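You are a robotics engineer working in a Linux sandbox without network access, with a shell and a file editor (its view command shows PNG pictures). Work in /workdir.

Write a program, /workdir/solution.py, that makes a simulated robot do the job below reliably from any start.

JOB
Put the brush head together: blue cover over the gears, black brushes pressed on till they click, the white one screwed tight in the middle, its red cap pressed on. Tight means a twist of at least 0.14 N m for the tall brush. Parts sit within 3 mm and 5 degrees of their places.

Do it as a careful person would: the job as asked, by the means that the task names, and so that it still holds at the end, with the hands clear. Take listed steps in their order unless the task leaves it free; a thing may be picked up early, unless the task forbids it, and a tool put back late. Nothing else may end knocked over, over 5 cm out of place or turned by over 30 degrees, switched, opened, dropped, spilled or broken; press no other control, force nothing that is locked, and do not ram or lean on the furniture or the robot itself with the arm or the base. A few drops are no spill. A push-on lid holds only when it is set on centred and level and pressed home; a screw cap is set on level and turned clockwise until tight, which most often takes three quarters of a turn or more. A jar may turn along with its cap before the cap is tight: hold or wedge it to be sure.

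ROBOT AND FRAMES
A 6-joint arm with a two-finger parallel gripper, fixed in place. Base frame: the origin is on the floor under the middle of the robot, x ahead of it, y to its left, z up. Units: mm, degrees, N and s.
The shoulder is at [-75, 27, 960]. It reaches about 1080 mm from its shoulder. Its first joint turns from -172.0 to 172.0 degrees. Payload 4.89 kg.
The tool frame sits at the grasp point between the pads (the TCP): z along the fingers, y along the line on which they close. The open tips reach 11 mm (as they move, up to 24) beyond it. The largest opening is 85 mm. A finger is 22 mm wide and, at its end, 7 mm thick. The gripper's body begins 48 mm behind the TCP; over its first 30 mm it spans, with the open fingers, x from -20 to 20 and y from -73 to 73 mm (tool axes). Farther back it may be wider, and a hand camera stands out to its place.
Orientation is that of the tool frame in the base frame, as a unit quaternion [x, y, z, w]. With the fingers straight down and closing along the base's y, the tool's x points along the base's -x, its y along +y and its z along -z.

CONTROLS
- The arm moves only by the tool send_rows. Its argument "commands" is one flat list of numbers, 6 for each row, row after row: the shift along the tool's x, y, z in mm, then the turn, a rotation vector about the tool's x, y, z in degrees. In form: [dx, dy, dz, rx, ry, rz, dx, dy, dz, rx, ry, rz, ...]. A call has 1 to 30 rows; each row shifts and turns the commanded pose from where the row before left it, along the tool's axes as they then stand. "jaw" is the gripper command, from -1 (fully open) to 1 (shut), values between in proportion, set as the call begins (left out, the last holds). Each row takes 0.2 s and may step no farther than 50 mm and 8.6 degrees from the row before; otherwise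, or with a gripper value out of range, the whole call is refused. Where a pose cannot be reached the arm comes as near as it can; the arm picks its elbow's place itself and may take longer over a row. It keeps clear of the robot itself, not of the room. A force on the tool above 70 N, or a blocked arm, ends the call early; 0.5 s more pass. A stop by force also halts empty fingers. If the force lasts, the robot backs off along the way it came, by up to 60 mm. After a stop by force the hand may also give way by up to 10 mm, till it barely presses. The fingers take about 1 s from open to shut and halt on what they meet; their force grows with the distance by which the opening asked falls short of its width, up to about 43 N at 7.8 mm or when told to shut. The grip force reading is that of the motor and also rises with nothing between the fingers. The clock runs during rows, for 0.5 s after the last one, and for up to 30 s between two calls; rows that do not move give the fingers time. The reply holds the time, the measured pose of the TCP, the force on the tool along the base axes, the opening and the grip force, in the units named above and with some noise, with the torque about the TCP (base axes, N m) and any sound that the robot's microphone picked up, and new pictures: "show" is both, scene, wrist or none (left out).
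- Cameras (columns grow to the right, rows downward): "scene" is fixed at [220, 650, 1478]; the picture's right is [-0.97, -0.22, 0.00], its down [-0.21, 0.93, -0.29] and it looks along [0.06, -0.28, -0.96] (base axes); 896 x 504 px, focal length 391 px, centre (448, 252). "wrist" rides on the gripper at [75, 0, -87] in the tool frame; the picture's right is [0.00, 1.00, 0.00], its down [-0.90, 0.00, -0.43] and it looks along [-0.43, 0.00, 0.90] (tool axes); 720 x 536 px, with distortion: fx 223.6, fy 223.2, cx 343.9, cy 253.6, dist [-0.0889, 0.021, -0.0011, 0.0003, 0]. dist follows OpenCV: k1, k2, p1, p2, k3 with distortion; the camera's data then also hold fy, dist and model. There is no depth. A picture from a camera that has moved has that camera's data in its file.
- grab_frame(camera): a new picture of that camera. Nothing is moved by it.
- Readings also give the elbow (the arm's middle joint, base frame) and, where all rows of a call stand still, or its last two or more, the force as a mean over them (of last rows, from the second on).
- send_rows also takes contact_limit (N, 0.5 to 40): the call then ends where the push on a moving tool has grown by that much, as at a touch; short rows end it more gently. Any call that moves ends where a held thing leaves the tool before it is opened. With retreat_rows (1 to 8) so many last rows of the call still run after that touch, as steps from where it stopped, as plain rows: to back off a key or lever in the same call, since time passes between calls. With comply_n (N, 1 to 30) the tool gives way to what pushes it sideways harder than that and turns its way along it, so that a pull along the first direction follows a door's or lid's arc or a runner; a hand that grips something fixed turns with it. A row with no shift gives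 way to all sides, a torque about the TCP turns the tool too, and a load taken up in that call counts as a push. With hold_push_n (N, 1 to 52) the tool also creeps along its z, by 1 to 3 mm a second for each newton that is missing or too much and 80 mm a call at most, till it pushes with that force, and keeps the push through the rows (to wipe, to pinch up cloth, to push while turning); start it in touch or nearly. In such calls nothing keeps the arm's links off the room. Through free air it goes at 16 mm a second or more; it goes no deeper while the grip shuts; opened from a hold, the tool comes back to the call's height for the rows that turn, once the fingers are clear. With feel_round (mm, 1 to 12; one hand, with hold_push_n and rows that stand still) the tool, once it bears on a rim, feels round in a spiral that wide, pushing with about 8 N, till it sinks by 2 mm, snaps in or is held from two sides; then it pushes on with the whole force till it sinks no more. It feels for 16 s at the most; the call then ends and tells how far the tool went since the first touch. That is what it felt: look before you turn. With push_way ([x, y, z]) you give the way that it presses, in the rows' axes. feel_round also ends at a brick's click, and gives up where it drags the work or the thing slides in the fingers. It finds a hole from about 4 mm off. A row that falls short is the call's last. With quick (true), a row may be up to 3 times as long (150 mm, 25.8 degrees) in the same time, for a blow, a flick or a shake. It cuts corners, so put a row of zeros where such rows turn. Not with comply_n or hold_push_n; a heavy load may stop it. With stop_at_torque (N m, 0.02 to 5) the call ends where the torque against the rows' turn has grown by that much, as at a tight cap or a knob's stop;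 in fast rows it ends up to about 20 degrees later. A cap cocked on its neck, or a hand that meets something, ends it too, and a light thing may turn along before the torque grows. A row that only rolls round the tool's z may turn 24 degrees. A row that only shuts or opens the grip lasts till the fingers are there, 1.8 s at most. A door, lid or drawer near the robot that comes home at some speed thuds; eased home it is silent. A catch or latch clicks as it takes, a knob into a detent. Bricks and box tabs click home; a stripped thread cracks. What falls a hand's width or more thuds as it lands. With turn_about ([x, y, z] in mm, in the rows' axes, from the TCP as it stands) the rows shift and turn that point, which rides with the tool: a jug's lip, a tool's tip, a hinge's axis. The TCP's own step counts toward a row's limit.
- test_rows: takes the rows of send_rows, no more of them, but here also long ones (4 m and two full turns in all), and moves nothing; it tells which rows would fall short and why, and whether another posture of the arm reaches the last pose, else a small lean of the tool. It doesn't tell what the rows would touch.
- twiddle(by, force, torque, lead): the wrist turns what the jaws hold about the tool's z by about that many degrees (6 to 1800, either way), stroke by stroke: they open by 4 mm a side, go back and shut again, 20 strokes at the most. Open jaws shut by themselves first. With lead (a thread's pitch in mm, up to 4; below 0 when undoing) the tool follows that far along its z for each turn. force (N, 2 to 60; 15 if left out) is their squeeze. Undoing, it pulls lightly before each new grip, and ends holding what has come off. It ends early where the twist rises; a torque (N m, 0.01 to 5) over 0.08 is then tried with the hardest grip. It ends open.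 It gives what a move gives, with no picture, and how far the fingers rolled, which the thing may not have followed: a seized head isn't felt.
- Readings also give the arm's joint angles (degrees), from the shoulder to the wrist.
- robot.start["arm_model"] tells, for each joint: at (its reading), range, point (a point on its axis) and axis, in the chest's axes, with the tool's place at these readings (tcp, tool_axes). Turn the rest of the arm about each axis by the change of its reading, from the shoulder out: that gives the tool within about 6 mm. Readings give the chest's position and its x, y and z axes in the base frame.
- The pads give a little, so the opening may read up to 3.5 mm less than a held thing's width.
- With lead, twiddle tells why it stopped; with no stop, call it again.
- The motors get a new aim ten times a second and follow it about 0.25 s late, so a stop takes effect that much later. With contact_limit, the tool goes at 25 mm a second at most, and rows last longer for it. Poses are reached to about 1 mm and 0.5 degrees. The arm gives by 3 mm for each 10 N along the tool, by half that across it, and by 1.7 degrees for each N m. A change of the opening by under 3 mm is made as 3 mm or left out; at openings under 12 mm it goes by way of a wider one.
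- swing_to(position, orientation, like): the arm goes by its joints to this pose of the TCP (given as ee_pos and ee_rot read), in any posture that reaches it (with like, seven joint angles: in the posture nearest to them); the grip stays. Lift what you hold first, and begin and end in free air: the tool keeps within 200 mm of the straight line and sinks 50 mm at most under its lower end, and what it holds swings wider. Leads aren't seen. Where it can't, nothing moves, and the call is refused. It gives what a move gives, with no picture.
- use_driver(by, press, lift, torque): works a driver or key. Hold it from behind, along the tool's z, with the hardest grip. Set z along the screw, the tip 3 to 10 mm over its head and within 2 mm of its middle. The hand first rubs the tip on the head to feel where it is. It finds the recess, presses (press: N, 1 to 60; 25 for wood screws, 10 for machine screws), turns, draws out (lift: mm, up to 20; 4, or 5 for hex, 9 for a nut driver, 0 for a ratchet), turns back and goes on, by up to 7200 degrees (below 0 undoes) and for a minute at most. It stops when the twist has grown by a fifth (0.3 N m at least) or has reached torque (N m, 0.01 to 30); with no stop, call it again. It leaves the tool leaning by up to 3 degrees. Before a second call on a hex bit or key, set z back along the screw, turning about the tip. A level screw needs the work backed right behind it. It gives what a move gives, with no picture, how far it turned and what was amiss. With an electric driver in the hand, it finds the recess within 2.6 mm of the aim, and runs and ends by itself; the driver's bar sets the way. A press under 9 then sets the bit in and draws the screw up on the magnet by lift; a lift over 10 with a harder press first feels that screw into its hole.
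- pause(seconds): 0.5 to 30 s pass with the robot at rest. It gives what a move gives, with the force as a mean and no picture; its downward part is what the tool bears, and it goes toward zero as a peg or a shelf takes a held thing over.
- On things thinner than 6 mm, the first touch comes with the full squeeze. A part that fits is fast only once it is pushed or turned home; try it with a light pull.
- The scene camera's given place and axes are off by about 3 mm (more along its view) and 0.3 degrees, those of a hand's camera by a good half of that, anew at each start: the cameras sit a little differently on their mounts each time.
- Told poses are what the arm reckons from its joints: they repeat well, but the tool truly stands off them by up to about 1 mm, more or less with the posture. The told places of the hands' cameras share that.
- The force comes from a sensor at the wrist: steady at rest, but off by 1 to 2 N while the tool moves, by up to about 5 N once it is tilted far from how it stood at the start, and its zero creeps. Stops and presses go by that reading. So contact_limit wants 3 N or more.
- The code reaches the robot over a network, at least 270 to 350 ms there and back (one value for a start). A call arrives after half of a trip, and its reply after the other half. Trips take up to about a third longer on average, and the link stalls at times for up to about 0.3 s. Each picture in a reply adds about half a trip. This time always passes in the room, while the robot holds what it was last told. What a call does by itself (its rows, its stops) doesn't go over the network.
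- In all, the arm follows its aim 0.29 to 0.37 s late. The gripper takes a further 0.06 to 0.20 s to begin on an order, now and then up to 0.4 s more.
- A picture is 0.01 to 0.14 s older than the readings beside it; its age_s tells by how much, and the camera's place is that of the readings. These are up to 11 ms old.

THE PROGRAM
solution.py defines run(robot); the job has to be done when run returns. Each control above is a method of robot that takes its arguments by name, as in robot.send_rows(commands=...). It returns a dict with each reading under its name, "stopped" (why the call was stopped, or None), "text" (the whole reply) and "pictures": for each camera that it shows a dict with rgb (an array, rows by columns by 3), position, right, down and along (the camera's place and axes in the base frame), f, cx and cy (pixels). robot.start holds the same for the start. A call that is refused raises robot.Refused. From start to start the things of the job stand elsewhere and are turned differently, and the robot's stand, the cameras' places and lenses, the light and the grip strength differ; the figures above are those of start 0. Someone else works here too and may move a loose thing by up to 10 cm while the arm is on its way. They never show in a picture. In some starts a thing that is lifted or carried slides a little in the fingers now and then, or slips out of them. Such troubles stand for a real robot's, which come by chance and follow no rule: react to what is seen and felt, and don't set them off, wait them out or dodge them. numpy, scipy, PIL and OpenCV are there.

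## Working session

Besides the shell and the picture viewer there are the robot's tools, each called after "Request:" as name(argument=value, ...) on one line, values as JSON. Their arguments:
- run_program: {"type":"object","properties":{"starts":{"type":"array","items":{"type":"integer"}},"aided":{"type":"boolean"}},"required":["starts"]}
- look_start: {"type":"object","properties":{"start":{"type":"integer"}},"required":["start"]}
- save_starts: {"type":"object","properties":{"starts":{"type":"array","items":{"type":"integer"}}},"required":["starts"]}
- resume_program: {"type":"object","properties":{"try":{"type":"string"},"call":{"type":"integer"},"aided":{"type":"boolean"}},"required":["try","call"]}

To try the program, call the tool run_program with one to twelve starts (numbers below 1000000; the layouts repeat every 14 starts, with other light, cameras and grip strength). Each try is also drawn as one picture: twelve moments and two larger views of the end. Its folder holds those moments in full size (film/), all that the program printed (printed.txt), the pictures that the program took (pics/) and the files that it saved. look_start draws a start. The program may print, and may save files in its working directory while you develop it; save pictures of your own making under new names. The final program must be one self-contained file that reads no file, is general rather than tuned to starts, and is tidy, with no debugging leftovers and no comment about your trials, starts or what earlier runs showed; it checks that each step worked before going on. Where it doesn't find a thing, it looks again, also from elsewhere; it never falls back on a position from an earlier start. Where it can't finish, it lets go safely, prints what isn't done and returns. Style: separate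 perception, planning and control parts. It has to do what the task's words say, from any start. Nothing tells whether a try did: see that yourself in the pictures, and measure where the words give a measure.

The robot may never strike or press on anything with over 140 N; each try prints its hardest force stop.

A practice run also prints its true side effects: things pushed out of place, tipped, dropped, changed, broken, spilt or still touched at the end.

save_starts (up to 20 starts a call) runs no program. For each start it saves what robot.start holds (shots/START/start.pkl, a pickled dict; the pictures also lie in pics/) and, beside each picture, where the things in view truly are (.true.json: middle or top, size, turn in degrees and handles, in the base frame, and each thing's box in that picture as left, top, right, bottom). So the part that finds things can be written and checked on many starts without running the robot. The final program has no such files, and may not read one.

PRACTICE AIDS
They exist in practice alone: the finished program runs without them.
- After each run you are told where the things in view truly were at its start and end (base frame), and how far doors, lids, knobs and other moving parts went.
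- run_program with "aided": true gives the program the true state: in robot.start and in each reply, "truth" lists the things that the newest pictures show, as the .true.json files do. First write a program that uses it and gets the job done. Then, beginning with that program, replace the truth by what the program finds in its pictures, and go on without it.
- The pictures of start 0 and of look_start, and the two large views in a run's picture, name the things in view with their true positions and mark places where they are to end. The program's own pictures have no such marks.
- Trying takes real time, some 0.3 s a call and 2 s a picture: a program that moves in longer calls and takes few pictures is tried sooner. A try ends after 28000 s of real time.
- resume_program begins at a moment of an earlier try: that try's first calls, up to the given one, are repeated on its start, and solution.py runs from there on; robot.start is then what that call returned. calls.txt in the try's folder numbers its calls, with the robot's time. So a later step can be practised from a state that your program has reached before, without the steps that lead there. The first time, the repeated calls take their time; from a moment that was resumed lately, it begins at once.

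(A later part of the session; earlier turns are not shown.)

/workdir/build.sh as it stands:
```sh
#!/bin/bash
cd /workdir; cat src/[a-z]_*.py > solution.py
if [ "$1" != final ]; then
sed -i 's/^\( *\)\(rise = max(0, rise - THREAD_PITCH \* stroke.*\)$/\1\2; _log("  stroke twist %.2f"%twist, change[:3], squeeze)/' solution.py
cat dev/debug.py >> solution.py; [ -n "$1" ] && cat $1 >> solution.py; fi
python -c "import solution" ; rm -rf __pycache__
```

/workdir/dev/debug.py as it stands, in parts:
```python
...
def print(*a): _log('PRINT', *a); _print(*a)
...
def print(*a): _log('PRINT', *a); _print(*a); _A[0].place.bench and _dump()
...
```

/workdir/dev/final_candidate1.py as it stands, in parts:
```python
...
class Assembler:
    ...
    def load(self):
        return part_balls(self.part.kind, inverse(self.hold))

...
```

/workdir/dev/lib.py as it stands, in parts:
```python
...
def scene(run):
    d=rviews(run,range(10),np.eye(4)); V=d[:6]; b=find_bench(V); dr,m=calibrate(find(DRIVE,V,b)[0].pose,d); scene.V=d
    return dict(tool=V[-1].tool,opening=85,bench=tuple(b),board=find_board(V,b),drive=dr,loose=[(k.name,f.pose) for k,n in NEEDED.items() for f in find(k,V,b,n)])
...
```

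Request:
run_program(starts=[200,201,202,203,204,205,206,207,208,209,210,211])

```text
start 200: the program ran to its end; ended at 965 s after 440 calls; force stops 1, the hardest at 78 N; side effects: none; picture: runs/029_start200/film.png
truly, at the start (base frame, mm): brush drive middle [574.0, 592.0, 786.0], turned 86.0 degrees; gear cover middle [512.0, 840.0, 776.0], turned -85.0 degrees; short brush middle [529.0, 418.0, 785.0], turned 51.0 degrees; short brush middle [431.0, 308.0, 777.0], turned 85.0 degrees; short brush middle [537.0, 341.0, 832.0], turned 84.0 degrees; short brush middle [772.0, 259.0, 776.0], turned -176.0 degrees; tall brush middle [550.0, 261.0, 786.0], turned 146.0 degrees; bumper cap middle [449.0, 544.0, 762.0], turned 164.0 degrees
truly, at the end (base frame, mm): brush drive middle [574.0, 592.0, 786.0], turned 86.0 degrees; gear cover middle [574.0, 593.0, 795.0], turned -93.0 degrees; short brush middle [614.0, 546.0, 864.0], turned -174.0 degrees; short brush middle [620.0, 632.0, 864.0], turned -166.0 degrees; short brush middle [534.0, 638.0, 864.0], turned 81.0 degrees; short brush middle [528.0, 552.0, 864.0], turned 119.0 degrees; tall brush middle [574.0, 592.0, 888.0], turned -152.0 degrees; bumper cap middle [574.0, 592.0, 986.0], turned 142.0 degrees
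truly, parts that move: cutlery burnisher lid turns from 0 (shut) to 83 (open) degrees: -0 at the start, -0 to -0 on the way, -0 at the end
black brush: stopped in row 22: the force on the tool passed its limit at 78 N (the readings are from after the stop); the commanded pose is now the measured one
The brush head is assembled.

start 201: the program ran to its end; ended at 808 s after 385 calls; force stops 0; side effects: none; picture: runs/029_start201/film.png
truly, at the start (base frame, mm): brush drive middle [543.0, 613.0, 786.0], turned 18.0 degrees; gear cover middle [415.0, 847.0, 774.0], turned -175.0 degrees; short brush middle [598.0, 396.0, 777.0], turned 164.0 degrees; short brush middle [334.0, 559.0, 777.0], turned 165.0 degrees; short brush middle [347.0, 375.0, 777.0], turned -59.0 degrees; short brush middle [600.0, 276.0, 780.0], turned 54.0 degrees; tall brush middle [482.0, 368.0, 786.0], turned -26.0 degrees; bumper cap middle [378.0, 275.0, 768.0], turned -174.0 degrees; cutlery burnisher power switch middle [830.0, 9.0, 935.0], turned to 90.0 degrees (shut 0.0, open 90.0); brush head brush board middle [470.0, 365.0, 762.0], turned -90.0 degrees
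truly, at the end (base frame, mm): brush drive middle [543.0, 613.0, 786.0], turned 18.0 degrees; gear cover middle [543.0, 614.0, 795.0], turned -162.0 degrees; short brush middle [515.0, 559.0, 864.0], turned -162.0 degrees; short brush middle [597.0, 586.0, 864.0], turned -117.0 degrees; short brush middle [570.0, 667.0, 864.0], turned -118.0 degrees; short brush middle [488.0, 640.0, 864.0], turned -3.0 degrees; tall brush middle [543.0, 613.0, 888.0], turned -175.0 degrees; bumper cap middle [543.0, 613.0, 986.0], turned 142.0 degrees; cutlery burnisher power switch middle [830.0, 9.0, 935.0], turned to 90.0 degrees (shut 0.0, open 90.0); brush head brush board middle [470.0, 365.0, 762.0], turned -90.0 degrees
truly, parts that move: cutlery burnisher power switch turns from 0 (shut) to 90 (open) degrees: 90 at the start, 90 to 90 on the way, 90 at the end; cutlery burnisher lid turns from 0 (shut) to 83 (open) degrees: -0 at the start, -0 to -0 on the way, -0 at the end
The brush head is assembled.

start 202: the program ran to its end; ended at 1048 s after 492 calls; force stops 0; side effects: none; picture: runs/029_start202/film.png
truly, at the start (base frame, mm): brush drive middle [520.0, 672.0, 786.0], turned 8.0 degrees; gear cover middle [431.0, 943.0, 779.0], turned -134.0 degrees; short brush middle [374.0, 417.0, 785.0], turned -34.0 degrees; short brush middle [596.0, 462.0, 777.0], turned -71.0 degrees; short brush middle [386.0, 591.0, 776.0], turned 70.0 degrees; short brush middle [555.0, 241.0, 777.0], turned 22.0 degrees; tall brush middle [477.0, 453.0, 856.0], turned 158.0 degrees; bumper cap middle [334.0, 666.0, 762.0], turned 19.0 degrees; brush head brush board middle [454.0, 423.0, 762.0], turned -90.0 degrees
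truly, at the end (base frame, mm): brush drive middle [520.0, 671.0, 786.0], turned 8.0 degrees; gear cover middle [520.0, 672.0, 795.0], turned -83.0 degrees; short brush middle [557.0, 720.0, 864.0], turned -158.0 degrees; short brush middle [471.0, 708.0, 864.0], turned -156.0 degrees; short brush middle [483.0, 623.0, 864.0], turned 41.0 degrees; short brush middle [568.0, 634.0, 864.0], turned -1.0 degrees; tall brush middle [520.0, 671.0, 888.0], turned 138.0 degrees; bumper cap middle [520.0, 671.0, 986.0], turned -4.0 degrees; brush head brush board middle [455.0, 423.0, 762.0], turned -90.0 degrees
truly, parts that move: cutlery burnisher power switch turns from 0 (shut) to 90 (open) degrees: 90 at the start, 90 to 90 on the way, 90 at the end; cutlery burnisher lid turns from 0 (shut) to 83 (open) degrees: -0 at the start, -0 to -0 on the way, -0 at the end
black brush: it is not where it was
The brush head is assembled.

start 203: the program ran to its end; ended at 912 s after 418 calls; force stops 0; side effects: none; picture: runs/029_start203/film.png
truly, at the start (base frame, mm): brush drive middle [498.0, 607.0, 786.0], turned -80.0 degrees; gear cover middle [425.0, 867.0, 778.0], turned -4.0 degrees; short brush middle [477.0, 361.0, 784.0], turned -150.0 degrees; short brush middle [390.0, 210.0, 780.0], turned 26.0 degrees; short brush middle [611.0, 287.0, 777.0], turned 166.0 degrees; short brush middle [315.0, 285.0, 777.0], turned -152.0 degrees; tall brush middle [605.0, 449.0, 782.0], turned 67.0 degrees; bumper cap middle [558.0, 199.0, 762.0], turned -108.0 degrees; brush head brush board middle [470.0, 365.0, 762.0], turned -90.0 degrees; cutlery burnisher power switch middle [830.0, 9.0, 935.0], turned to 90.0 degrees (shut 0.0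, open 90.0)
truly, at the end (base frame, mm): brush drive middle [498.0, 607.0, 786.0], turned -80.0 degrees; gear cover middle [498.0, 606.0, 795.0], turned 10.0 degrees; short brush middle [533.0, 656.0, 864.0], turned -144.0 degrees; short brush middle [548.0, 572.0, 864.0], turned 11.0 degrees; short brush middle [464.0, 557.0, 864.0], turned 179.0 degrees; short brush middle [449.0, 641.0, 864.0], turned -77.0 degrees; tall brush middle [498.0, 607.0, 888.0], turned 2.0 degrees; bumper cap middle [498.0, 607.0, 986.0], turned -98.0 degrees; brush head brush board middle [470.0, 365.0, 762.0], turned -90.0 degrees; cutlery burnisher power switch middle [830.0, 9.0, 935.0], turned to 90.0 degrees (shut 0.0, open 90.0)
truly, parts that move: cutlery burnisher power switch turns from 0 (shut) to 90 (open) degrees: 90 at the start, 90 to 90 on the way, 90 at the end; cutlery burnisher lid turns from 0 (shut) to 83 (open) degrees: -0 at the start, -0 to -0 on the way, -0 at the end
The brush head is assembled.

start 204: the program ran to its end; ended at 946 s after 427 calls; force stops 0; side effects: none; picture: runs/029_start204/film.png
truly, at the start (base frame, mm): brush drive middle [630.0, 610.0, 786.0], turned -90.0 degrees; gear cover middle [651.0, 827.0, 779.0], turned 51.0 degrees; short brush middle [495.0, 513.0, 777.0], turned -82.0 degrees; short brush middle [746.0, 450.0, 777.0], turned -50.0 degrees; short brush middle [538.0, 390.0, 785.0], turned 115.0 degrees; short brush middle [507.0, 313.0, 781.0], turned 178.0 degrees; tall brush middle [694.0, 365.0, 786.0], turned -178.0 degrees; bumper cap middle [608.0, 168.0, 762.0], turned 87.0 degrees; brush head brush board middle [620.0, 365.0, 762.0], turned -90.0 degrees
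truly, at the end (base frame, mm): brush drive middle [630.0, 610.0, 786.0], turned -90.0 degrees; gear cover middle [630.0, 610.0, 795.0], turned 90.0 degrees; short brush middle [673.0, 653.0, 864.0], turned -172.0 degrees; short brush middle [587.0, 567.0, 864.0], turned -177.0 degrees; short brush middle [673.0, 567.0, 864.0], turned 137.0 degrees; short brush middle [587.0, 653.0, 864.0], turned -141.0 degrees; tall brush middle [630.0, 610.0, 888.0], turned 175.0 degrees; bumper cap middle [630.0, 610.0, 986.0], turned 159.0 degrees; brush head brush board middle [620.0, 365.0, 762.0], turned -90.0 degrees
truly, parts that move: cutlery burnisher lid turns from 0 (shut) to 83 (open) degrees: -0 at the start, -0 to -0 on the way, -0 at the end
The brush head is assembled.

start 205: the program ran to its end; ended at 938 s after 402 calls; force stops 0; side effects: none; picture: runs/029_start205/film.png
truly, at the start (base frame, mm): brush drive middle [442.0, 676.0, 786.0], turned -88.0 degrees; gear cover middle [364.0, 972.0, 776.0], turned 176.0 degrees; short brush middle [555.0, 214.0, 777.0], turned 96.0 degrees; short brush middle [595.0, 493.0, 777.0], turned -138.0 degrees; short brush middle [485.0, 480.0, 832.0], turned -99.0 degrees; short brush middle [466.0, 171.0, 777.0], turned -122.0 degrees; tall brush middle [357.0, 391.0, 786.0], turned 64.0 degrees; bumper cap middle [322.0, 320.0, 768.0], turned -130.0 degrees; brush head brush board middle [429.0, 403.0, 762.0], turned -99.0 degrees; cutlery burnisher lid middle [980.0, 292.0, 1107.0], turned to -0.0 degrees (shut 0.0, open 83.0)
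truly, at the end (base frame, mm): brush drive middle [442.0, 676.0, 786.0], turned -88.0 degrees; gear cover middle [443.0, 677.0, 795.0], turned 92.0 degrees; short brush middle [400.0, 632.0, 864.0], turned 52.0 degrees; short brush middle [486.0, 635.0, 864.0], turned -165.0 degrees; short brush middle [397.0, 718.0, 864.0], turned -67.0 degrees; short brush middle [483.0, 721.0, 864.0], turned -124.0 degrees; tall brush middle [442.0, 676.0, 888.0], turned -157.0 degrees; bumper cap middle [442.0, 676.0, 986.0], turned -162.0 degrees; brush head brush board middle [429.0, 403.0, 762.0], turned -99.0 degrees; cutlery burnisher lid middle [980.0, 292.0, 1107.0], turned to -0.0 degrees (shut 0.0, open 83.0)
truly, parts that move: cutlery burnisher lid turns from 0 (shut) to 83 (open) degrees: -0 at the start, -0 to -0 on the way, -0 at the end; cutlery burnisher power switch turns from 0 (shut) to 90 (open) degrees: 90 at the start, 90 to 90 on the way, 90 at the end
The brush head is assembled.

start 206: the program ran to its end; ended at 953 s after 447 calls; force stops 0; side effects: none; picture: runs/029_start206/film.png
truly, at the start (base frame, mm): brush drive middle [580.0, 660.0, 786.0], turned -90.0 degrees; gear cover middle [528.0, 849.0, 776.0], turned 98.0 degrees; short brush middle [458.0, 541.0, 778.0], turned 112.0 degrees; short brush middle [430.0, 394.0, 777.0], turned 27.0 degrees; short brush middle [407.0, 625.0, 777.0], turned -118.0 degrees; short brush middle [698.0, 311.0, 776.0], turned 48.0 degrees; tall brush middle [741.0, 486.0, 778.0], turned -146.0 degrees; bumper cap middle [488.0, 238.0, 762.0], turned -136.0 degrees; cutlery burnisher power switch middle [930.0, 59.0, 935.0], turned to 90.0 degrees (shut 0.0, open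 90.0); brush head brush board middle [570.0, 415.0, 762.0], turned -90.0 degrees
truly, at the end (base frame, mm): brush drive middle [580.0, 660.0, 786.0], turned -90.0 degrees; gear cover middle [579.0, 660.0, 795.0], turned 90.0 degrees; short brush middle [537.0, 617.0, 864.0], turned 57.0 degrees; short brush middle [537.0, 703.0, 864.0], turned -150.0 degrees; short brush middle [623.0, 703.0, 864.0], turned 135.0 degrees; short brush middle [623.0, 617.0, 864.0], turned 155.0 degrees; tall brush middle [580.0, 660.0, 888.0], turned -59.0 degrees; bumper cap middle [580.0, 660.0, 986.0], turned -61.0 degrees; cutlery burnisher power switch middle [930.0, 59.0, 935.0], turned to 90.0 degrees (shut 0.0, open 90.0); brush head brush board middle [570.0, 415.0, 762.0], turned -90.0 degrees
truly, parts that move: cutlery burnisher power switch turns from 0 (shut) to 90 (open) degrees: 90 at the start, 90 to 90 on the way, 90 at the end; cutlery burnisher lid turns from 0 (shut) to 83 (open) degrees: -0 at the start, -0 to -0 on the way, -0 at the end; table spoon drawer slides from 0 (shut) to 361 (open) mm: 0 at the start, 0 to 0 on the way, 0 at the end; serving spoon drawer slides from 0 (shut) to 361 (open) mm: 0 at the start, 0 to 0 on the way, 0 at the end
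The brush head is assembled.

start 207: the program ran to its end; ended at 1111 s after 536 calls; force stops 0; side effects: none; picture: runs/029_start207/film.png
truly, at the start (base frame, mm): brush drive middle [580.0, 610.0, 786.0], turned -90.0 degrees; gear cover middle [596.0, 904.0, 776.0], turned -84.0 degrees; short brush middle [556.0, 435.0, 785.0], turned -60.0 degrees; short brush middle [536.0, 251.0, 785.0], turned 102.0 degrees; short brush middle [710.0, 504.0, 777.0], turned -6.0 degrees; short brush middle [644.0, 248.0, 784.0], turned 148.0 degrees; tall brush middle [437.0, 484.0, 778.0], turned 62.0 degrees; bumper cap middle [463.0, 373.0, 762.0], turned -6.0 degrees
truly, at the end (base frame, mm): brush drive middle [580.0, 610.0, 786.0], turned -90.0 degrees; gear cover middle [580.0, 609.0, 795.0], turned -90.0 degrees; short brush middle [623.0, 567.0, 864.0], turned -149.0 degrees; short brush middle [537.0, 653.0, 864.0], turned 147.0 degrees; short brush middle [537.0, 567.0, 864.0], turned -171.0 degrees; short brush middle [623.0, 653.0, 864.0], turned 169.0 degrees; tall brush middle [580.0, 610.0, 888.0], turned 176.0 degrees; bumper cap middle [580.0, 610.0, 986.0], turned 39.0 degrees
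truly, parts that move: cutlery burnisher lid turns from 0 (shut) to 83 (open) degrees: -0 at the start, -0 to -0 on the way, -0 at the end; cutlery burnisher power switch turns from 0 (shut) to 90 (open) degrees: 90 at the start, 90 to 90 on the way, 90 at the end
black brush: it slipped out of the fingers
black brush: it slipped out of the fingers
The brush head is assembled.

start 208: the program ran to its end; ended at 921 s after 420 calls; force stops 0; side effects: none; picture: runs/029_start208/film.png
truly, at the start (base frame, mm): brush drive middle [601.0, 664.0, 786.0], turned -92.0 degrees; gear cover middle [591.0, 886.0, 778.0], turned -127.0 degrees; short brush middle [505.0, 231.0, 777.0], turned -151.0 degrees; short brush middle [452.0, 568.0, 776.0], turned 92.0 degrees; short brush middle [442.0, 670.0, 777.0], turned 61.0 degrees; short brush middle [460.0, 416.0, 780.0], turned 98.0 degrees; tall brush middle [701.0, 340.0, 778.0], turned 81.0 degrees; bumper cap middle [436.0, 339.0, 762.0], turned -42.0 degrees; brush head brush board middle [570.0, 415.0, 762.0], turned -90.0 degrees
truly, at the end (base frame, mm): brush drive middle [601.0, 664.0, 786.0], turned -91.0 degrees; gear cover middle [602.0, 664.0, 795.0], turned -92.0 degrees; short brush middle [559.0, 708.0, 864.0], turned 178.0 degrees; short brush middle [643.0, 620.0, 864.0], turned 11.0 degrees; short brush middle [557.0, 622.0, 864.0], turned 163.0 degrees; short brush middle [645.0, 706.0, 864.0], turned -170.0 degrees; tall brush middle [601.0, 664.0, 888.0], turned -166.0 degrees; bumper cap middle [601.0, 664.0, 986.0], turned 19.0 degrees; brush head brush board middle [570.0, 415.0, 762.0], turned -90.0 degrees
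truly, parts that move: cutlery burnisher power switch turns from 0 (shut) to 90 (open) degrees: 90 at the start, 90 to 90 on the way, 90 at the end; cutlery burnisher lid turns from 0 (shut) to 83 (open) degrees: -0 at the start, -0 to -0 on the way, -0 at the end; table spoon drawer slides from 0 (shut) to 361 (open) mm: 0 at the start, 0 to 0 on the way, 0 at the end
The brush head is assembled.

start 209: the program ran to its end; ended at 1005 s after 458 calls; force stops 0; side effects: none; picture: runs/029_start209/film.png
truly, at the start (base frame, mm): brush drive middle [644.0, 703.0, 786.0], turned -95.0 degrees; gear cover middle [464.0, 918.0, 777.0], turned 175.0 degrees; short brush middle [652.0, 247.0, 777.0], turned -177.0 degrees; short brush middle [728.0, 435.0, 776.0], turned -113.0 degrees; short brush middle [493.0, 717.0, 777.0], turned 81.0 degrees; short brush middle [521.0, 283.0, 777.0], turned 92.0 degrees; tall brush middle [436.0, 482.0, 778.0], turned -32.0 degrees; bumper cap middle [725.0, 536.0, 762.0], turned 12.0 degrees
truly, at the end (base frame, mm): brush drive middle [644.0, 703.0, 786.0], turned -95.0 degrees; gear cover middle [644.0, 702.0, 795.0], turned 175.0 degrees; short brush middle [683.0, 656.0, 864.0], turned -98.0 degrees; short brush middle [597.0, 664.0, 864.0], turned -40.0 degrees; short brush middle [606.0, 750.0, 864.0], turned -172.0 degrees; short brush middle [691.0, 741.0, 864.0], turned -154.0 degrees; tall brush middle [644.0, 703.0, 888.0], turned -174.0 degrees; bumper cap middle [644.0, 703.0, 986.0], turned 6.0 degrees
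truly, parts that move: cutlery burnisher power switch turns from 0 (shut) to 90 (open) degrees: 90 at the start, 90 to 90 on the way, 90 at the end; cutlery burnisher lid turns from 0 (shut) to 83 (open) degrees: -0 at the start, -0 to -0 on the way, -0 at the end; table spoon drawer slides from 0 (shut) to 361 (open) mm: 0 at the start, 0 to 0 on the way, 0 at the end
The brush head is assembled.

start 210: the program ran to its end; ended at 925 s after 409 calls; force stops 0; side effects: none; picture: runs/029_start210/film.png
truly, at the start (base frame, mm): brush drive middle [372.0, 692.0, 786.0], turned -179.0 degrees; gear cover middle [450.0, 956.0, 775.0], turned 77.0 degrees; short brush middle [583.0, 684.0, 777.0], turned -1.0 degrees; short brush middle [381.0, 441.0, 785.0], turned -152.0 degrees; short brush middle [331.0, 528.0, 777.0], turned -125.0 degrees; short brush middle [606.0, 353.0, 777.0], turned -106.0 degrees; tall brush middle [337.0, 356.0, 782.0], turned 129.0 degrees; bumper cap middle [495.0, 600.0, 767.0], turned -113.0 degrees
truly, at the end (base frame, mm): brush drive middle [372.0, 692.0, 786.0], turned -179.0 degrees; gear cover middle [371.0, 691.0, 795.0], turned 1.0 degrees; short brush middle [330.0, 648.0, 864.0], turned -133.0 degrees; short brush middle [328.0, 734.0, 864.0], turned -75.0 degrees; short brush middle [416.0, 650.0, 864.0], turned -108.0 degrees; short brush middle [414.0, 736.0, 864.0], turned -165.0 degrees; tall brush middle [372.0, 692.0, 888.0], turned -115.0 degrees; bumper cap middle [372.0, 692.0, 986.0], turned -93.0 degrees
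truly, parts that move: cutlery burnisher power switch turns from 0 (shut) to 90 (open) degrees: 90 at the start, 90 to 90 on the way, 90 at the end; cutlery burnisher lid turns from 0 (shut) to 83 (open) degrees: -0 at the start, -0 to -0 on the way, -0 at the end
The brush head is assembled.

start 211: the program ran to its end; ended at 903 s after 403 calls; force stops 0; side effects: none; picture: runs/029_start211/film.png
truly, at the start (base frame, mm): brush drive middle [553.0, 632.0, 786.0], turned -90.0 degrees; gear cover middle [525.0, 917.0, 778.0], turned 96.0 degrees; short brush middle [633.0, 522.0, 777.0], turned 111.0 degrees; short brush middle [517.0, 307.0, 786.0], turned -66.0 degrees; short brush middle [678.0, 391.0, 780.0], turned 65.0 degrees; short brush middle [610.0, 216.0, 784.0], turned -155.0 degrees; tall brush middle [394.0, 448.0, 778.0], turned -90.0 degrees; bumper cap middle [609.0, 303.0, 770.0], turned -76.0 degrees
truly, at the end (base frame, mm): brush drive middle [553.0, 632.0, 786.0], turned -90.0 degrees; gear cover middle [552.0, 632.0, 795.0], turned 90.0 degrees; short brush middle [510.0, 589.0, 864.0], turned 65.0 degrees; short brush middle [510.0, 675.0, 864.0], turned -148.0 degrees; short brush middle [596.0, 675.0, 864.0], turned -40.0 degrees; short brush middle [596.0, 589.0, 864.0], turned -174.0 degrees; tall brush middle [553.0, 632.0, 888.0], turned -166.0 degrees; bumper cap middle [553.0, 632.0, 986.0], turned -19.0 degrees
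truly, parts that move: cutlery burnisher lid turns from 0 (shut) to 83 (open) degrees: -0 at the start, -0 to -0 on the way, -0 at the end; table spoon drawer slides from 0 (shut) to 361 (open) mm: 0 at the start, 0 to 0 on the way, 0 at the end
The brush head is assembled.
```

```bash
cd /workdir && md5sum solution.py && ls runs/029_start200 runs/029_start200/film && cat runs/029_start200/printed.txt && grep -n -i -E "stop|force" runs/029_start200/calls.txt | head -20; head -5 runs/029_start200/calls.txt | cut -c1-300; cat dev/check.py | head -60
```

```text
4c600d7fb5c66ee53991eb2502fa3df4  solution.py
runs/029_start200:
calls.txt
film
film.png
pics
printed.txt
solution.py

runs/029_start200/film:
00_0s.png
01_49s.png
02_74s.png
03_110s.png
04_178s.png
05_222s.png
06_314s.png
07_403s.png
08_557s.png
09_767s.png
10_853s.png
11_965s.png
black brush: stopped in row 22: the force on the tool passed its limit at 78 N (the readings are from after the stop); the commanded pose is now the measured one
The brush head is assembled.
1 0.3 s test_rows
2 5.0 s send_rows
3 5.5 s grab_frame
4 6.0 s test_rows
5 8.4 s send_rows
import sys,glob,re,os
for d in sorted(sum((glob.glob(f'/workdir/runs/{a}*') for a in sys.argv[1:]),[]),key=lambda d:(d.split('/')[-1][:3],int(d.split('start')[-1]))):
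    if not os.path.exists(d+'/log.txt'): continue
    L=open(d+'/log.txt').read().splitlines()
    out=[];hops=0
    for l in L:
        if 'feel True' in l and float(re.findall(r'-?\d+\.\d*',l.split('left')[1])[2])<-14: hops+=1
        if 'LOCATE' in l: hops=0; m=re.search(r'LOCATE (\w+).*cost (\S+) slant (\d+)',l); out.append('\n   %s c%s s%s'%m.groups()+(' ASIDE' if 'ASIDE' in l else '') if m else '\n   onseat')
        if 'picked' in l: hops=0
        if 'set on' in l: out.append('hops%d h%s'%(hops,l.split('set on ')[1].split()[0]))
        if 'pressed' in l: out.append(l.split('] ')[1])
        if 'stroke twist' in l: out.append(l.split('twist ')[1].split()[0])
        if 'PRINT' in l or 'STOPPED' in l or 'FAULT' in l or 'follow drive' in l: out.append('<%s>'%l[:110])
    print(d.split('/')[-1],L[-1][:16],' '.join(out).replace('\n  ',' |'))
```

View /workdir/runs/029_start200/film.png

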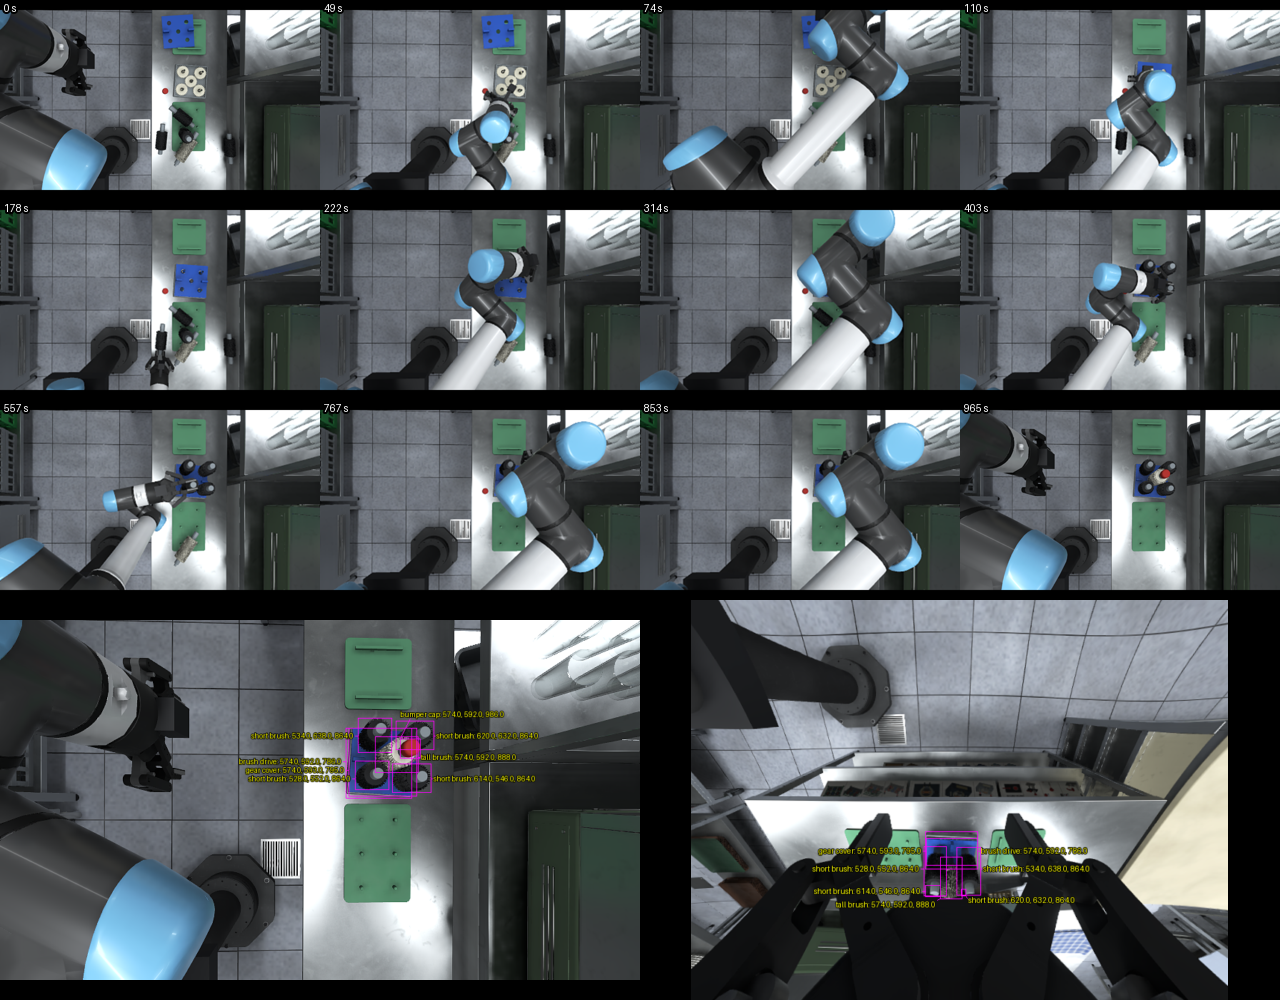

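```bash
cd /workdir && cat dev/debug.py && ./build.sh && wc -l solution.py
```

```text
# ---------------- development logging (not part of the final program) ----------------
import pickle, time
np.set_printoptions(precision=1, suppress=True, linewidth=200)
_n = [0]; _A = [None]; _clock = [0]; _calls = [0]
def _yaw(p): return np.degrees(np.arctan2(p[1, 0], p[0, 0]))
def _d(f): return '%s %s ax%s s%.2f' % (f.kind.name[:5], f.pose[:3, 3], np.round(f.pose[:3, 2] * 100).astype(int), f.support)
_print = print
def _log(*a): _print('[%4.0f #%d p%d]' % (_clock[0], _calls[0], _n[0] - 1), *a, file=open('log.txt', 'a'))
def print(*a): _log('PRINT', *a); _print(*a)
def _wrap(cls, name, after):
    old = getattr(cls, name)
    def new(self, *a, **k):
        r = old(self, *a, **k); after(self, r, *a); return r
    setattr(cls, name, new)
def _pic(self):
    o = self.robot.grab_frame(camera='wrist'); pic = o['pictures']['wrist']; _calls[0] += 1
    P = _A[0].place
    pickle.dump(dict(pic={k: v for k, v in pic.items() if k != 'rgb'}, p=self.tool[:3, 3], R=self.tool[:3, :3], opening=self.opening, truth=o.get('truth'),
                     mount=P.mount, balance=P.balance, hold=_A[0].hold, mounted=[(s.kind.name, s.pose) for s in P.mounted]), open('v%03d.pkl' % _n[0], 'wb'))
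    _n[0] += 1
    return pic
Arm.picture = _pic
def _rd(self, r, reply):
    _clock[0] = reply.get('clock', 0); _calls[0] += 'text' in reply and reply is not self.robot.start
    for l in reply.get('text', '').splitlines():
        if l.startswith('heard'): _log(l)
    if self.stopped and 'as was asked' not in self.stopped: _log('STOPPED', self.stopped)
_wrap(Arm, '_read', _rd)
_wrap(Arm, 'feel', lambda s, r, g, *a: _log('  feel', r, 'left', g[:3, 3] - s.tool[:3, 3], 'F', s.force))
_wrap(Workplace, 'note', lambda s, r, v: _log('note', len(v), len(s.loose), ' | '.join(_d(f) for f in s.loose if sightings(f, v) > 1)))
_wrap(Workplace, 'measure_drive', lambda s, r, v: _log('drive', s.bench, s.drive[:3, 3], '%.1f' % _yaw(s.drive), 'mount', np.round(step_between(np.eye(4), s.mount), 2).tolist()))
_wrap(Assembler, 'locate', lambda s, r, seat: _log('LOCATE', _d(r.part), 'ON SEAT' if not r.grasp else 'cost %.1f slant %.0f lean %.0f open %d' % (r.cost, angle_between(r.grasp.hold[:3, 2], -Z), angle_between((r.part.pose @ r.grasp.hold)[:3, 2], -Z), r.grasp.opening), 'ASIDE %s' % r.place[:3, 3] if r.aside else ''))
_wrap(Assembler, 'pick', lambda s, r, *a: _log('picked', s.arm.opening))
_wrap(Assembler, 'measure_hold', lambda s, r: _log('  hold s%.2f n%d' % (r.support, r.count), step_between(inverse(s.grasp.hold), inverse(s.hold)), 'at', r.pose[:3, 3]))
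_wrap(Assembler, 'set_on', lambda s, r, seat: _log('set on %.1f' % s.height_over(seat), 'q', joints_for(s.arm.tool)))
_wrap(Assembler, 'press', lambda s, r, seat: _log('pressed', r))
_wrap(Assembler, 'screw_tight', lambda s, r, seat: _log('screwed', r))
_wrap(Arm, 'unload', lambda s, r, free: _log('  unloaded', s.force - free))
_wrap(Arm, 'nudge', lambda s, r, sh: _log('    nudge z%.1f' % s.tool[2, 3], s.force))
_init = Assembler.__init__
def _i(self, robot): _init(self, robot); _A[0] = self
Assembler.__init__ = _i
_wrap(Workplace, 'follow_drive', lambda s, r: _log('follow drive', s.drive[:3, 3], '%.1f' % _yaw(s.drive)))
def _dump():
    A = _A[0]; P = A.place; nm = lambda f: (f.kind.name, f.pose)
    pickle.dump(dict(bench=tuple(P.bench), board=P.board, drive=P.drive, loose=[nm(f) for f in P.loose], mounted=[nm(f) for f in P.mounted], tool=A.arm.tool, opening=A.arm.opening,
                     hold=A.hold, part=A.part and nm(A.part), failed=A.failed_holds), open('state%04d.pkl' % _calls[0], 'wb'))
def print(*a): _log('PRINT', *a); _print(*a); _A[0].place.bench and _dump()
_wrap(Arm, 'feel_round', lambda s, r: _log('  felt round', s.tool[:3, 3], s.force))
_wrap(Arm, 'can_follow', lambda s, r, p: (_calls.__setitem__(0, _calls[0] + 1), r or _log('  CANNOT FOLLOW', p[-1][:3, 3])))
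1789 solution.py
```

Request:
run_program(starts=[200])

```text
start 200: the program ran to its end; ended at 983 s after 437 calls; force stops 0; side effects: none; picture: runs/030_start200/film.png
truly, at the start (base frame, mm): brush drive middle [574.0, 592.0, 786.0], turned 86.0 degrees; gear cover middle [512.0, 840.0, 776.0], turned -85.0 degrees; short brush middle [529.0, 418.0, 785.0], turned 51.0 degrees; short brush middle [431.0, 308.0, 777.0], turned 85.0 degrees; short brush middle [537.0, 341.0, 832.0], turned 84.0 degrees; short brush middle [772.0, 259.0, 776.0], turned -176.0 degrees; tall brush middle [550.0, 261.0, 786.0], turned 146.0 degrees; bumper cap middle [449.0, 544.0, 762.0], turned 164.0 degrees
truly, at the end (base frame, mm): brush drive middle [574.0, 592.0, 786.0], turned 86.0 degrees; gear cover middle [575.0, 592.0, 795.0], turned -94.0 degrees; short brush middle [614.0, 546.0, 864.0], turned -159.0 degrees; short brush middle [620.0, 632.0, 864.0], turned -162.0 degrees; short brush middle [534.0, 638.0, 864.0], turned 80.0 degrees; short brush middle [528.0, 552.0, 864.0], turned 145.0 degrees; tall brush middle [574.0, 592.0, 888.0], turned -151.0 degrees; bumper cap middle [574.0, 592.0, 986.0], turned 177.0 degrees
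truly, parts that move: cutlery burnisher lid turns from 0 (shut) to 83 (open) degrees: -0 at the start, -0 to -0 on the way, -0 at the end
black brush: it slipped out of the fingers
The brush head is assembled.
```

```bash
cd /workdir && ls runs/029_start200/pics | head -4; ls runs/029_start200/pics | wc -l; python - <<'E'
import json,glob
for f in sorted(glob.glob('/workdir/runs/029_start200/pics/*.json')):
    d=json.load(open(f))
    if 'position' in d: print(f.split('/')[-1][:9],[round(v) for v in d['position']],end=' | ')
print(); print(d.keys())
E
awk '{printf "%s:%s%s ", $1,$2,substr($4,1,1)}' runs/029_start200/calls.txt | cut -c1-3800; echo; grep -E "LOCATE|PRINT|picked|pressed|drive" runs/030_start200/log.txt | cut -c1-170
```

```text
000_scene.json
000_scene.png
000_wrist.json
000_wrist.png
120
000_scene [400, 500, 1501] | 000_wrist [137, 584, 1175] | 004_wrist [499, 50, 1110] | 007_wrist [559, 210, 1109] | 011_wrist [480, 340, 1110] | 014_wrist [560, 470, 1110] | 018_wrist [469, 590, 1110] | 021_wrist [509, 720, 1109] | 025_wrist [509, 617, 968] | 031_wrist [527, 541, 967] | 035_wrist [604, 533, 967] | 039_wrist [527, 540, 968] | 043_wrist [380, 712, 1005] | 047_wrist [582, 769, 1019] | 052_wrist [461, 717, 915] | 064_wrist [506, 501, 959] | 070_wrist [506, 501, 935] | 080_wrist [501, 520, 1037] | 083_wrist [571, 694, 1037] | 087_wrist [560, 440, 1010] | 090_wrist [357, 380, 1025] | 098_wrist [420, 211, 953] | 109_wrist [490, 605, 992] | 111_wrist [494, 606, 992] | 115_wrist [494, 606, 968] | 142_wrist [433, 342, 1082] | 146_wrist [608, 270, 1082] | 151_wrist [639, 208, 960] | 161_wrist [605, 531, 1014] | 165_wrist [605, 532, 992] | 196_wrist [598, 493, 1031] | 199_wrist [396, 552, 1018] | 205_wrist [634, 393, 953] | 215_wrist [484, 556, 990] | 219_wrist [485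, 555, 970] | 245_wrist [589, 261, 1009] | 249_wrist [772, 159, 1023] | 254_wrist [676, 319, 932] | 274_wrist [442, 460, 1019] | 277_wrist [572, 635, 1078] | 280_wrist [387, 592, 1019] | 283_wrist [585, 261, 1014] | 286_wrist [768, 160, 1028] | 291_wrist [692, 241, 913] | 300_wrist [430, 534, 915] | 303_wrist [435, 534, 912] | 307_wrist [433, 534, 889] | 312_wrist [429, 533, 889] | 337_wrist [448, 261, 1034] | 341_wrist [620, 190, 1035] | 345_wrist [486, 170, 963] | 354_wrist [443, 599, 1139] | 359_wrist [443, 599, 992] | 438_wrist [357, 636, 905] | 441_wrist [446, 418, 904] | 444_wrist [406, 546, 1060] | 448_wrist [391, 445, 902] | 458_wrist [499, 524, 1107] | 460_wrist [500, 527, 1112] | 464_wrist [501, 527, 1094] | 
dict_keys(['position', 'right', 'down', 'along', 'f', 'cx', 'cy', 'fy', 'dist', 'model', 'age_s'])
1:0.3t 2:5.0s 3:5.5g 4:6.0t 5:8.4s 6:8.8g 7:9.4t 8:11.5s 9:12.0g 10:12.7t 11:15.1s 12:15.5g 13:16.2t 14:18.6s 15:18.9g 16:19.5t 17:21.9s 18:22.2g 19:30.8t 20:34.2s 21:34.5g 22:35.3t 23:42.3s 24:48.9s 25:49.2g 26:49.9t 27:54.5s 28:54.9g 29:55.5t 30:61.2s 31:61.5g 32:65.4t 33:68.7s 34:69.0g 35:69.6t 36:73.8s 37:74.2g 38:81.6s 39:82.0t 40:86.2s 41:86.5g 42:88.4s 43:91.8s 44:93.9s 45:97.3s 46:98.9s 47:99.3t 48:102.8s 49:104.4s 50:104.8g 51:106.6s 52:108.8s 53:110.4s 54:110.7g 55:112.5s 56:119.2s 57:120.7s 58:122.7s 59:125.1s 60:125.4t 61:127.7s 62:128.0g 63:128.6t 64:133.0s 65:133.4g 66:134.9t 67:137.8s 68:138.1g 69:138.8t 70:141.3s 71:141.7g 72:152.9s 73:153.3t 74:160.3s 75:167.2s 76:169.5s 77:169.9g 78:171.7s 79:175.3s 80:177.6s 81:180.9s 82:182.5s 83:183.0t 84:188.8s 85:190.4s 86:190.8g 87:192.7s 88:193.0g 89:195.0s 90:196.9s 91:198.4s 92:198.8g 93:200.8s 94:206.7s 95:208.2s 96:210.2s 97:212.5s 98:213.0t 99:214.8s 100:216.9s 101:220.6s 102:222.3s 103:224.0s 104:225.8s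 105:227.5s 106:229.2s 107:230.7s 108:232.9s 109:234.4s 110:236.1s 111:237.7s 112:239.7s 113:240.8t 114:243.8s 115:244.2g 116:244.8t 117:247.4s 118:247.7g 119:258.6s 120:259.0t 121:264.3s 122:264.7g 123:266.5s 124:269.8s 125:272.1s 126:275.2s 127:276.8s 128:277.2t 129:281.3s 130:282.9s 131:283.2g 132:285.1s 133:287.0s 134:288.6s 135:288.9g 136:290.8s 137:296.4s 138:297.9s 139:300.0s 140:302.4s 141:302.9t 142:306.2s 143:308.4s 144:311.9s 145:313.7s 146:315.5s 147:317.3s 148:319.0s 149:320.8s 150:322.5s 151:324.2s 152:326.0s 153:327.6s 154:329.9s 155:331.5s 156:333.2s 157:334.8s 158:336.6s 159:338.2s 160:340.1s 161:340.9t 162:343.3s 163:343.7g 164:344.3t 165:346.9s 166:347.3g 167:356.6s 168:357.0t 169:364.0s 170:369.4s 171:369.8g 172:371.6s 173:375.1s 174:377.3s 175:380.8s 176:382.3s 177:382.7t 178:387.4s 179:389.0s 180:389.3g 181:391.2s 182:393.1s 183:394.7s 184:395.1g 185:396.9s 186:402.7s 187:404.2s 188:406.1s 189:408.5s 190:408.9t 191:410.7s 192:412.8s 193:416.5s 194:418.2s 195:420.0s 196:421.7s 197:423.5s 198:425.2s 199:426.9s 200:428.6s 201:430.7s 202:432.3s 203:434.1s 204:435.6s 205:437.5s 206:438.2t 207:441.4s 208:441.7g 209:442.4t 210:447.6s 211:448.1g 212:453.3s 213:453.8t 214:460.8s 215:461.9s 216:462.3g 217:464.1s 218:467.6s 219:469.5s 220:475.9s 221:477.5s 222:477.9t 223:483.1s 224:484.6s 225:488.0s 226:489.6s 227:490.1t 228:494.8s 229:498.8s 230:500.6s 231:502.9s 232:503.4t 233:506.7s 234:507.0g 235:507.7t 236:512.0s 237:512.5g 238:513.1t 239:515.6s 240:516.1g 241:517.1t 242:520.8s 243:521.1g 244:521.7t 245:526.1s 246:526.6g 247:529.4s 248:530.0t 249:532.4s 250:532.7g 251:534.5s 252:538.0s 253:540.0s 254:546.5s 255:548.1s 256:548.5t 257:553.4s 258:554.9s 259:555.3g 260:557.3s 261:557.7g 262:559.6s 263:561.6s 264:563.1s 265:563.5g 266:565.3s 267:567.9s 268:569.4s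 269:571.0s 270:571.4g 271:573.2s 272:579.2s 273:580.7s 274:582.6s 275:585.0s 276:585.5t 277:588.6s 278:590.8s 279:594.4s 280:596.1s 281:597.8s 282:599.6s 283:601.3s 284:603.1s 285:604.9s 286:606.5s 287:608.7s 288:610.2s 289:612.1s 290:613.7s 291:615.7s 292:616.2t 293:619.4s 294:619.7g 295:620.3t 296:622.8s 297:623.2g 298:626.3s 299:626.7t 300:631.5s 301:631.9g 302:633.7s 303:637.1s 304:639.2s 305:642.6s 306:644.1s 307:644.6t 308:650.3s 309:651.8s 310:652.2g 311:654.2s 312:661.1s 313:662.7s 314:663.0g 315:665.0s 316:668.8s 317:670.4s 318:672.1s 319:673.8s 320:675.7s 321:678.0s 322:678.4t 323:681.4s 324:683.0s 325:686.4s 326:688.0s 327:689.9s 328:694.5s 329:696.5s 330:701.0s 331:702.5s 332:705.0s 333:709.6s 334:712.0s 335:716.6s 336:718.1s 337:720.3s 338:724.8s 339:727.2s 340:731.8s 341:733.6s 342:736.1s 343:740.7s 344:743.0s 345:747.6s 346:749.2s 347:751.6s 348:756.2s 349:758.6s 350:763.2s 351:764.8s 352:767.0s 353:771.6s 354:773.5s 355:778.1s 356:779.6s 357:782.2s 358:786.7s 359:789.1s 360:793.7s 36

[  66 #31 p9] drive Bench(front=381.0, back=763.0, end=-76.0) [572.7 592.5 782. ] 86.4 mount [-0.12, 0.09, -1.34, -0.16, -0.04, -0.12]
[  83 #37 p11] LOCATE blue  [511.2 841.4 767.8] ax[  0  -8 100] s0.86 cost 2.7 slant 12 lean 17 open 48 
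[ 108 #46 p12] picked 30.0
[ 151 #71 p18] LOCATE black [429.2 309.1 774.9] ax[  -8 -100    0] s0.74 cost 1.3 slant 55 lean 35 open 44 
[ 190 #82 p19] picked 21.8
[ 245 #110 p21] pressed True
[ 252 #116 p23] LOCATE black [535.4 341.6 831.7] ax[  0   0 100] s0.70 cost 1.3 slant 45 lean 45 open 44 
[ 285 #125 p24] picked 21.5
[ 345 #156 p26] pressed True
[ 352 #162 p28] LOCATE black [528.3 420.2 782.9] ax[ 78 -63  -1] s0.84 cost 2.0 slant 55 lean 38 open 44 
[ 390 #171 p29] PRINT black brush: it slipped out of the fingers
[ 427 #192 p35] follow drive [572.7 592.5 782. ] 86.4
[ 434 #198 p37] LOCATE black [527.7 413.7 783.4] ax[ 82 -57   0] s0.77 cost 1.3 slant 55 lean 38 open 44 
[ 461 #207 p38] picked 21.8
[ 526 #244 p44] pressed True
[ 536 #250 p46] LOCATE black [770.7 260.2 774.1] ax[ -6 100   0] s0.68 cost 4.9 slant 65 lean 38 open 33 
[ 567 #260 p47] picked 21.8
[ 623 #289 p49] pressed True
[ 630 #295 p51] LOCATE white [548.2 261.7 784.3] ax[-55 -83   0] s0.78 cost 1.2 slant 55 lean 35 open 44 
[ 652 #304 p52] picked 21.8
[ 876 #389 p58] LOCATE red c [447.6 544.7 760.7] ax[  0   0 100] s0.82 cost 5.9 slant 30 lean 30 open 52 
[ 896 #398 p59] picked 28.5
[ 974 #433 p62] pressed True
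[ 983 #437 p62] PRINT The brush head is assembled.
```

```bash
cd /workdir && cat > solution.py <<'E'
def run(robot):
    print(robot.start["text"])
    robot.grab_frame(camera="scene")
    robot.grab_frame(camera="wrist")
E
```

```text
(no output)
```

Request:
resume_program(try="029_start200", call=223)

```text
start 200: the program ran to its end; ended at 484 s after 2 calls; force stops 1, the hardest at 78 N; side effects: bh short3 is still touched; picture: runs/031_start200/film.png
truly, at the start (base frame, mm): brush drive middle [574.0, 592.0, 786.0], turned 86.0 degrees; gear cover middle [512.0, 840.0, 776.0], turned -85.0 degrees; short brush middle [529.0, 418.0, 785.0], turned 51.0 degrees; short brush middle [431.0, 308.0, 777.0], turned 85.0 degrees; short brush middle [537.0, 341.0, 832.0], turned 84.0 degrees; short brush middle [772.0, 259.0, 776.0], turned -176.0 degrees; tall brush middle [550.0, 261.0, 786.0], turned 146.0 degrees; bumper cap middle [449.0, 544.0, 762.0], turned 164.0 degrees
truly, at the end (base frame, mm): brush drive middle [574.0, 592.0, 786.0], turned 86.0 degrees; gear cover middle [574.0, 593.0, 795.0], turned -93.0 degrees; short brush middle [614.0, 546.0, 864.0], turned -174.0 degrees; short brush middle [620.0, 632.0, 864.0], turned -166.0 degrees; short brush middle [534.0, 638.0, 864.0], turned 81.0 degrees; short brush middle [551.0, 547.0, 977.0], turned 161.0 degrees; tall brush middle [550.0, 261.0, 786.0], turned 146.0 degrees; bumper cap middle [449.0, 544.0, 762.0], turned 164.0 degrees; brush head brush board middle [570.0, 365.0, 762.0], turned -90.0 degrees; brush head cover board middle [570.0, 820.0, 758.0], turned -90.0 degrees
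clock: 483.1
ee_pos: [514.6, 531.7, 1042.5]
ee_rot: [-0.403, 0.722, 0.223, 0.516]
force: [0.5, -0.4, 8.1]
mean force: [-19.16, -13.66, 71.58]
wrist_torque: [-0.52, -0.06, -0.1]
opening: 25.5
grip_force: 41.4
joint angles: [31.5, 24.2, 0.0, 117.6, 208.9, 70.4, -13.9]
elbow: [204.9, 96.9, 1347.9]
joints allow a turn about the tool's z of: [180.0, -160.0]
chest position: [-0.1, 0.2, 960.0]
chest axes: [[1.0, -0.0001, 0.0002], [0.0001, 1.0, 0.0], [-0.0002, 0.0, 1.0]]
stops so far: 1, the hardest at 78 N
stopped in row 22: the force on the tool passed its limit at 78 N (the readings are from after the stop); the commanded pose is now the measured one
```

```bash
cd /workdir && ./build.sh final && md5sum solution.py && ls runs/031_start200/pics runs/031_start200/film && python - <<'E'
import cv2,glob,numpy as np
a=sorted(glob.glob('runs/031_start200/pics/*wrist.png'))[-1]; b=sorted(glob.glob('runs/031_start200/pics/*scene.png'))[-1]
A=cv2.imread(a);B=cv2.imread(b)
B=cv2.resize(B[80:348,380:700],(640,536))
C=cv2.imread('runs/029_start200/pics/254_wrist.png')
cv2.imwrite('dev/knock.png',np.vstack([np.hstack([A,B]),np.hstack([C,np.zeros_like(B)])]))
E
```

```text
4c600d7fb5c66ee53991eb2502fa3df4  solution.py
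runs/031_start200/film:
00_0s.png
01_31s.png
02_54s.png
03_82s.png
04_105s.png
05_135s.png
06_178s.png
07_222s.png
08_281s.png
09_357s.png
10_425s.png
11_484s.png

runs/031_start200/pics:
264_scene.json
264_scene.png
265_wrist.json
265_wrist.png
```

View /workdir/dev/knock.png

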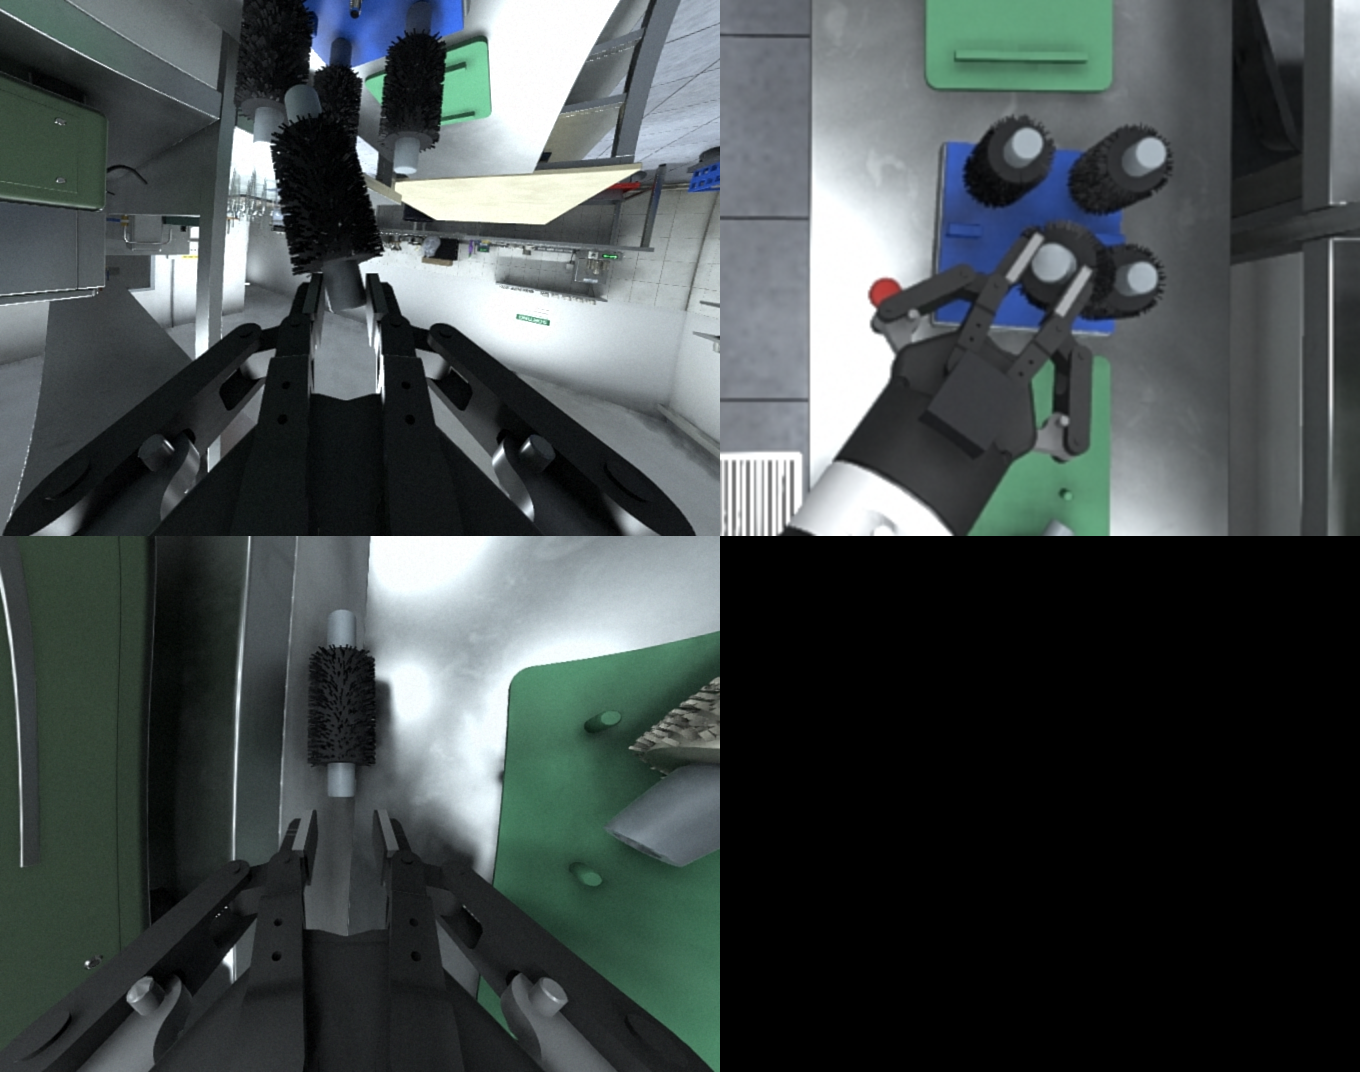

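```bash
cd /workdir && cat src/[a-z]_*.py > solution.py && cat >> solution.py <<'E'


def run(robot):
    import pickle
    print(robot.start["text"])
    o = robot.grab_frame(camera="wrist")
    pickle.dump(dict(pic=o["pictures"]["wrist"], pos=robot.start["ee_pos"], rot=robot.start["ee_rot"], opening=robot.start["opening"]), open("before.pkl", "wb"))
E
```

```text
(no output)
```

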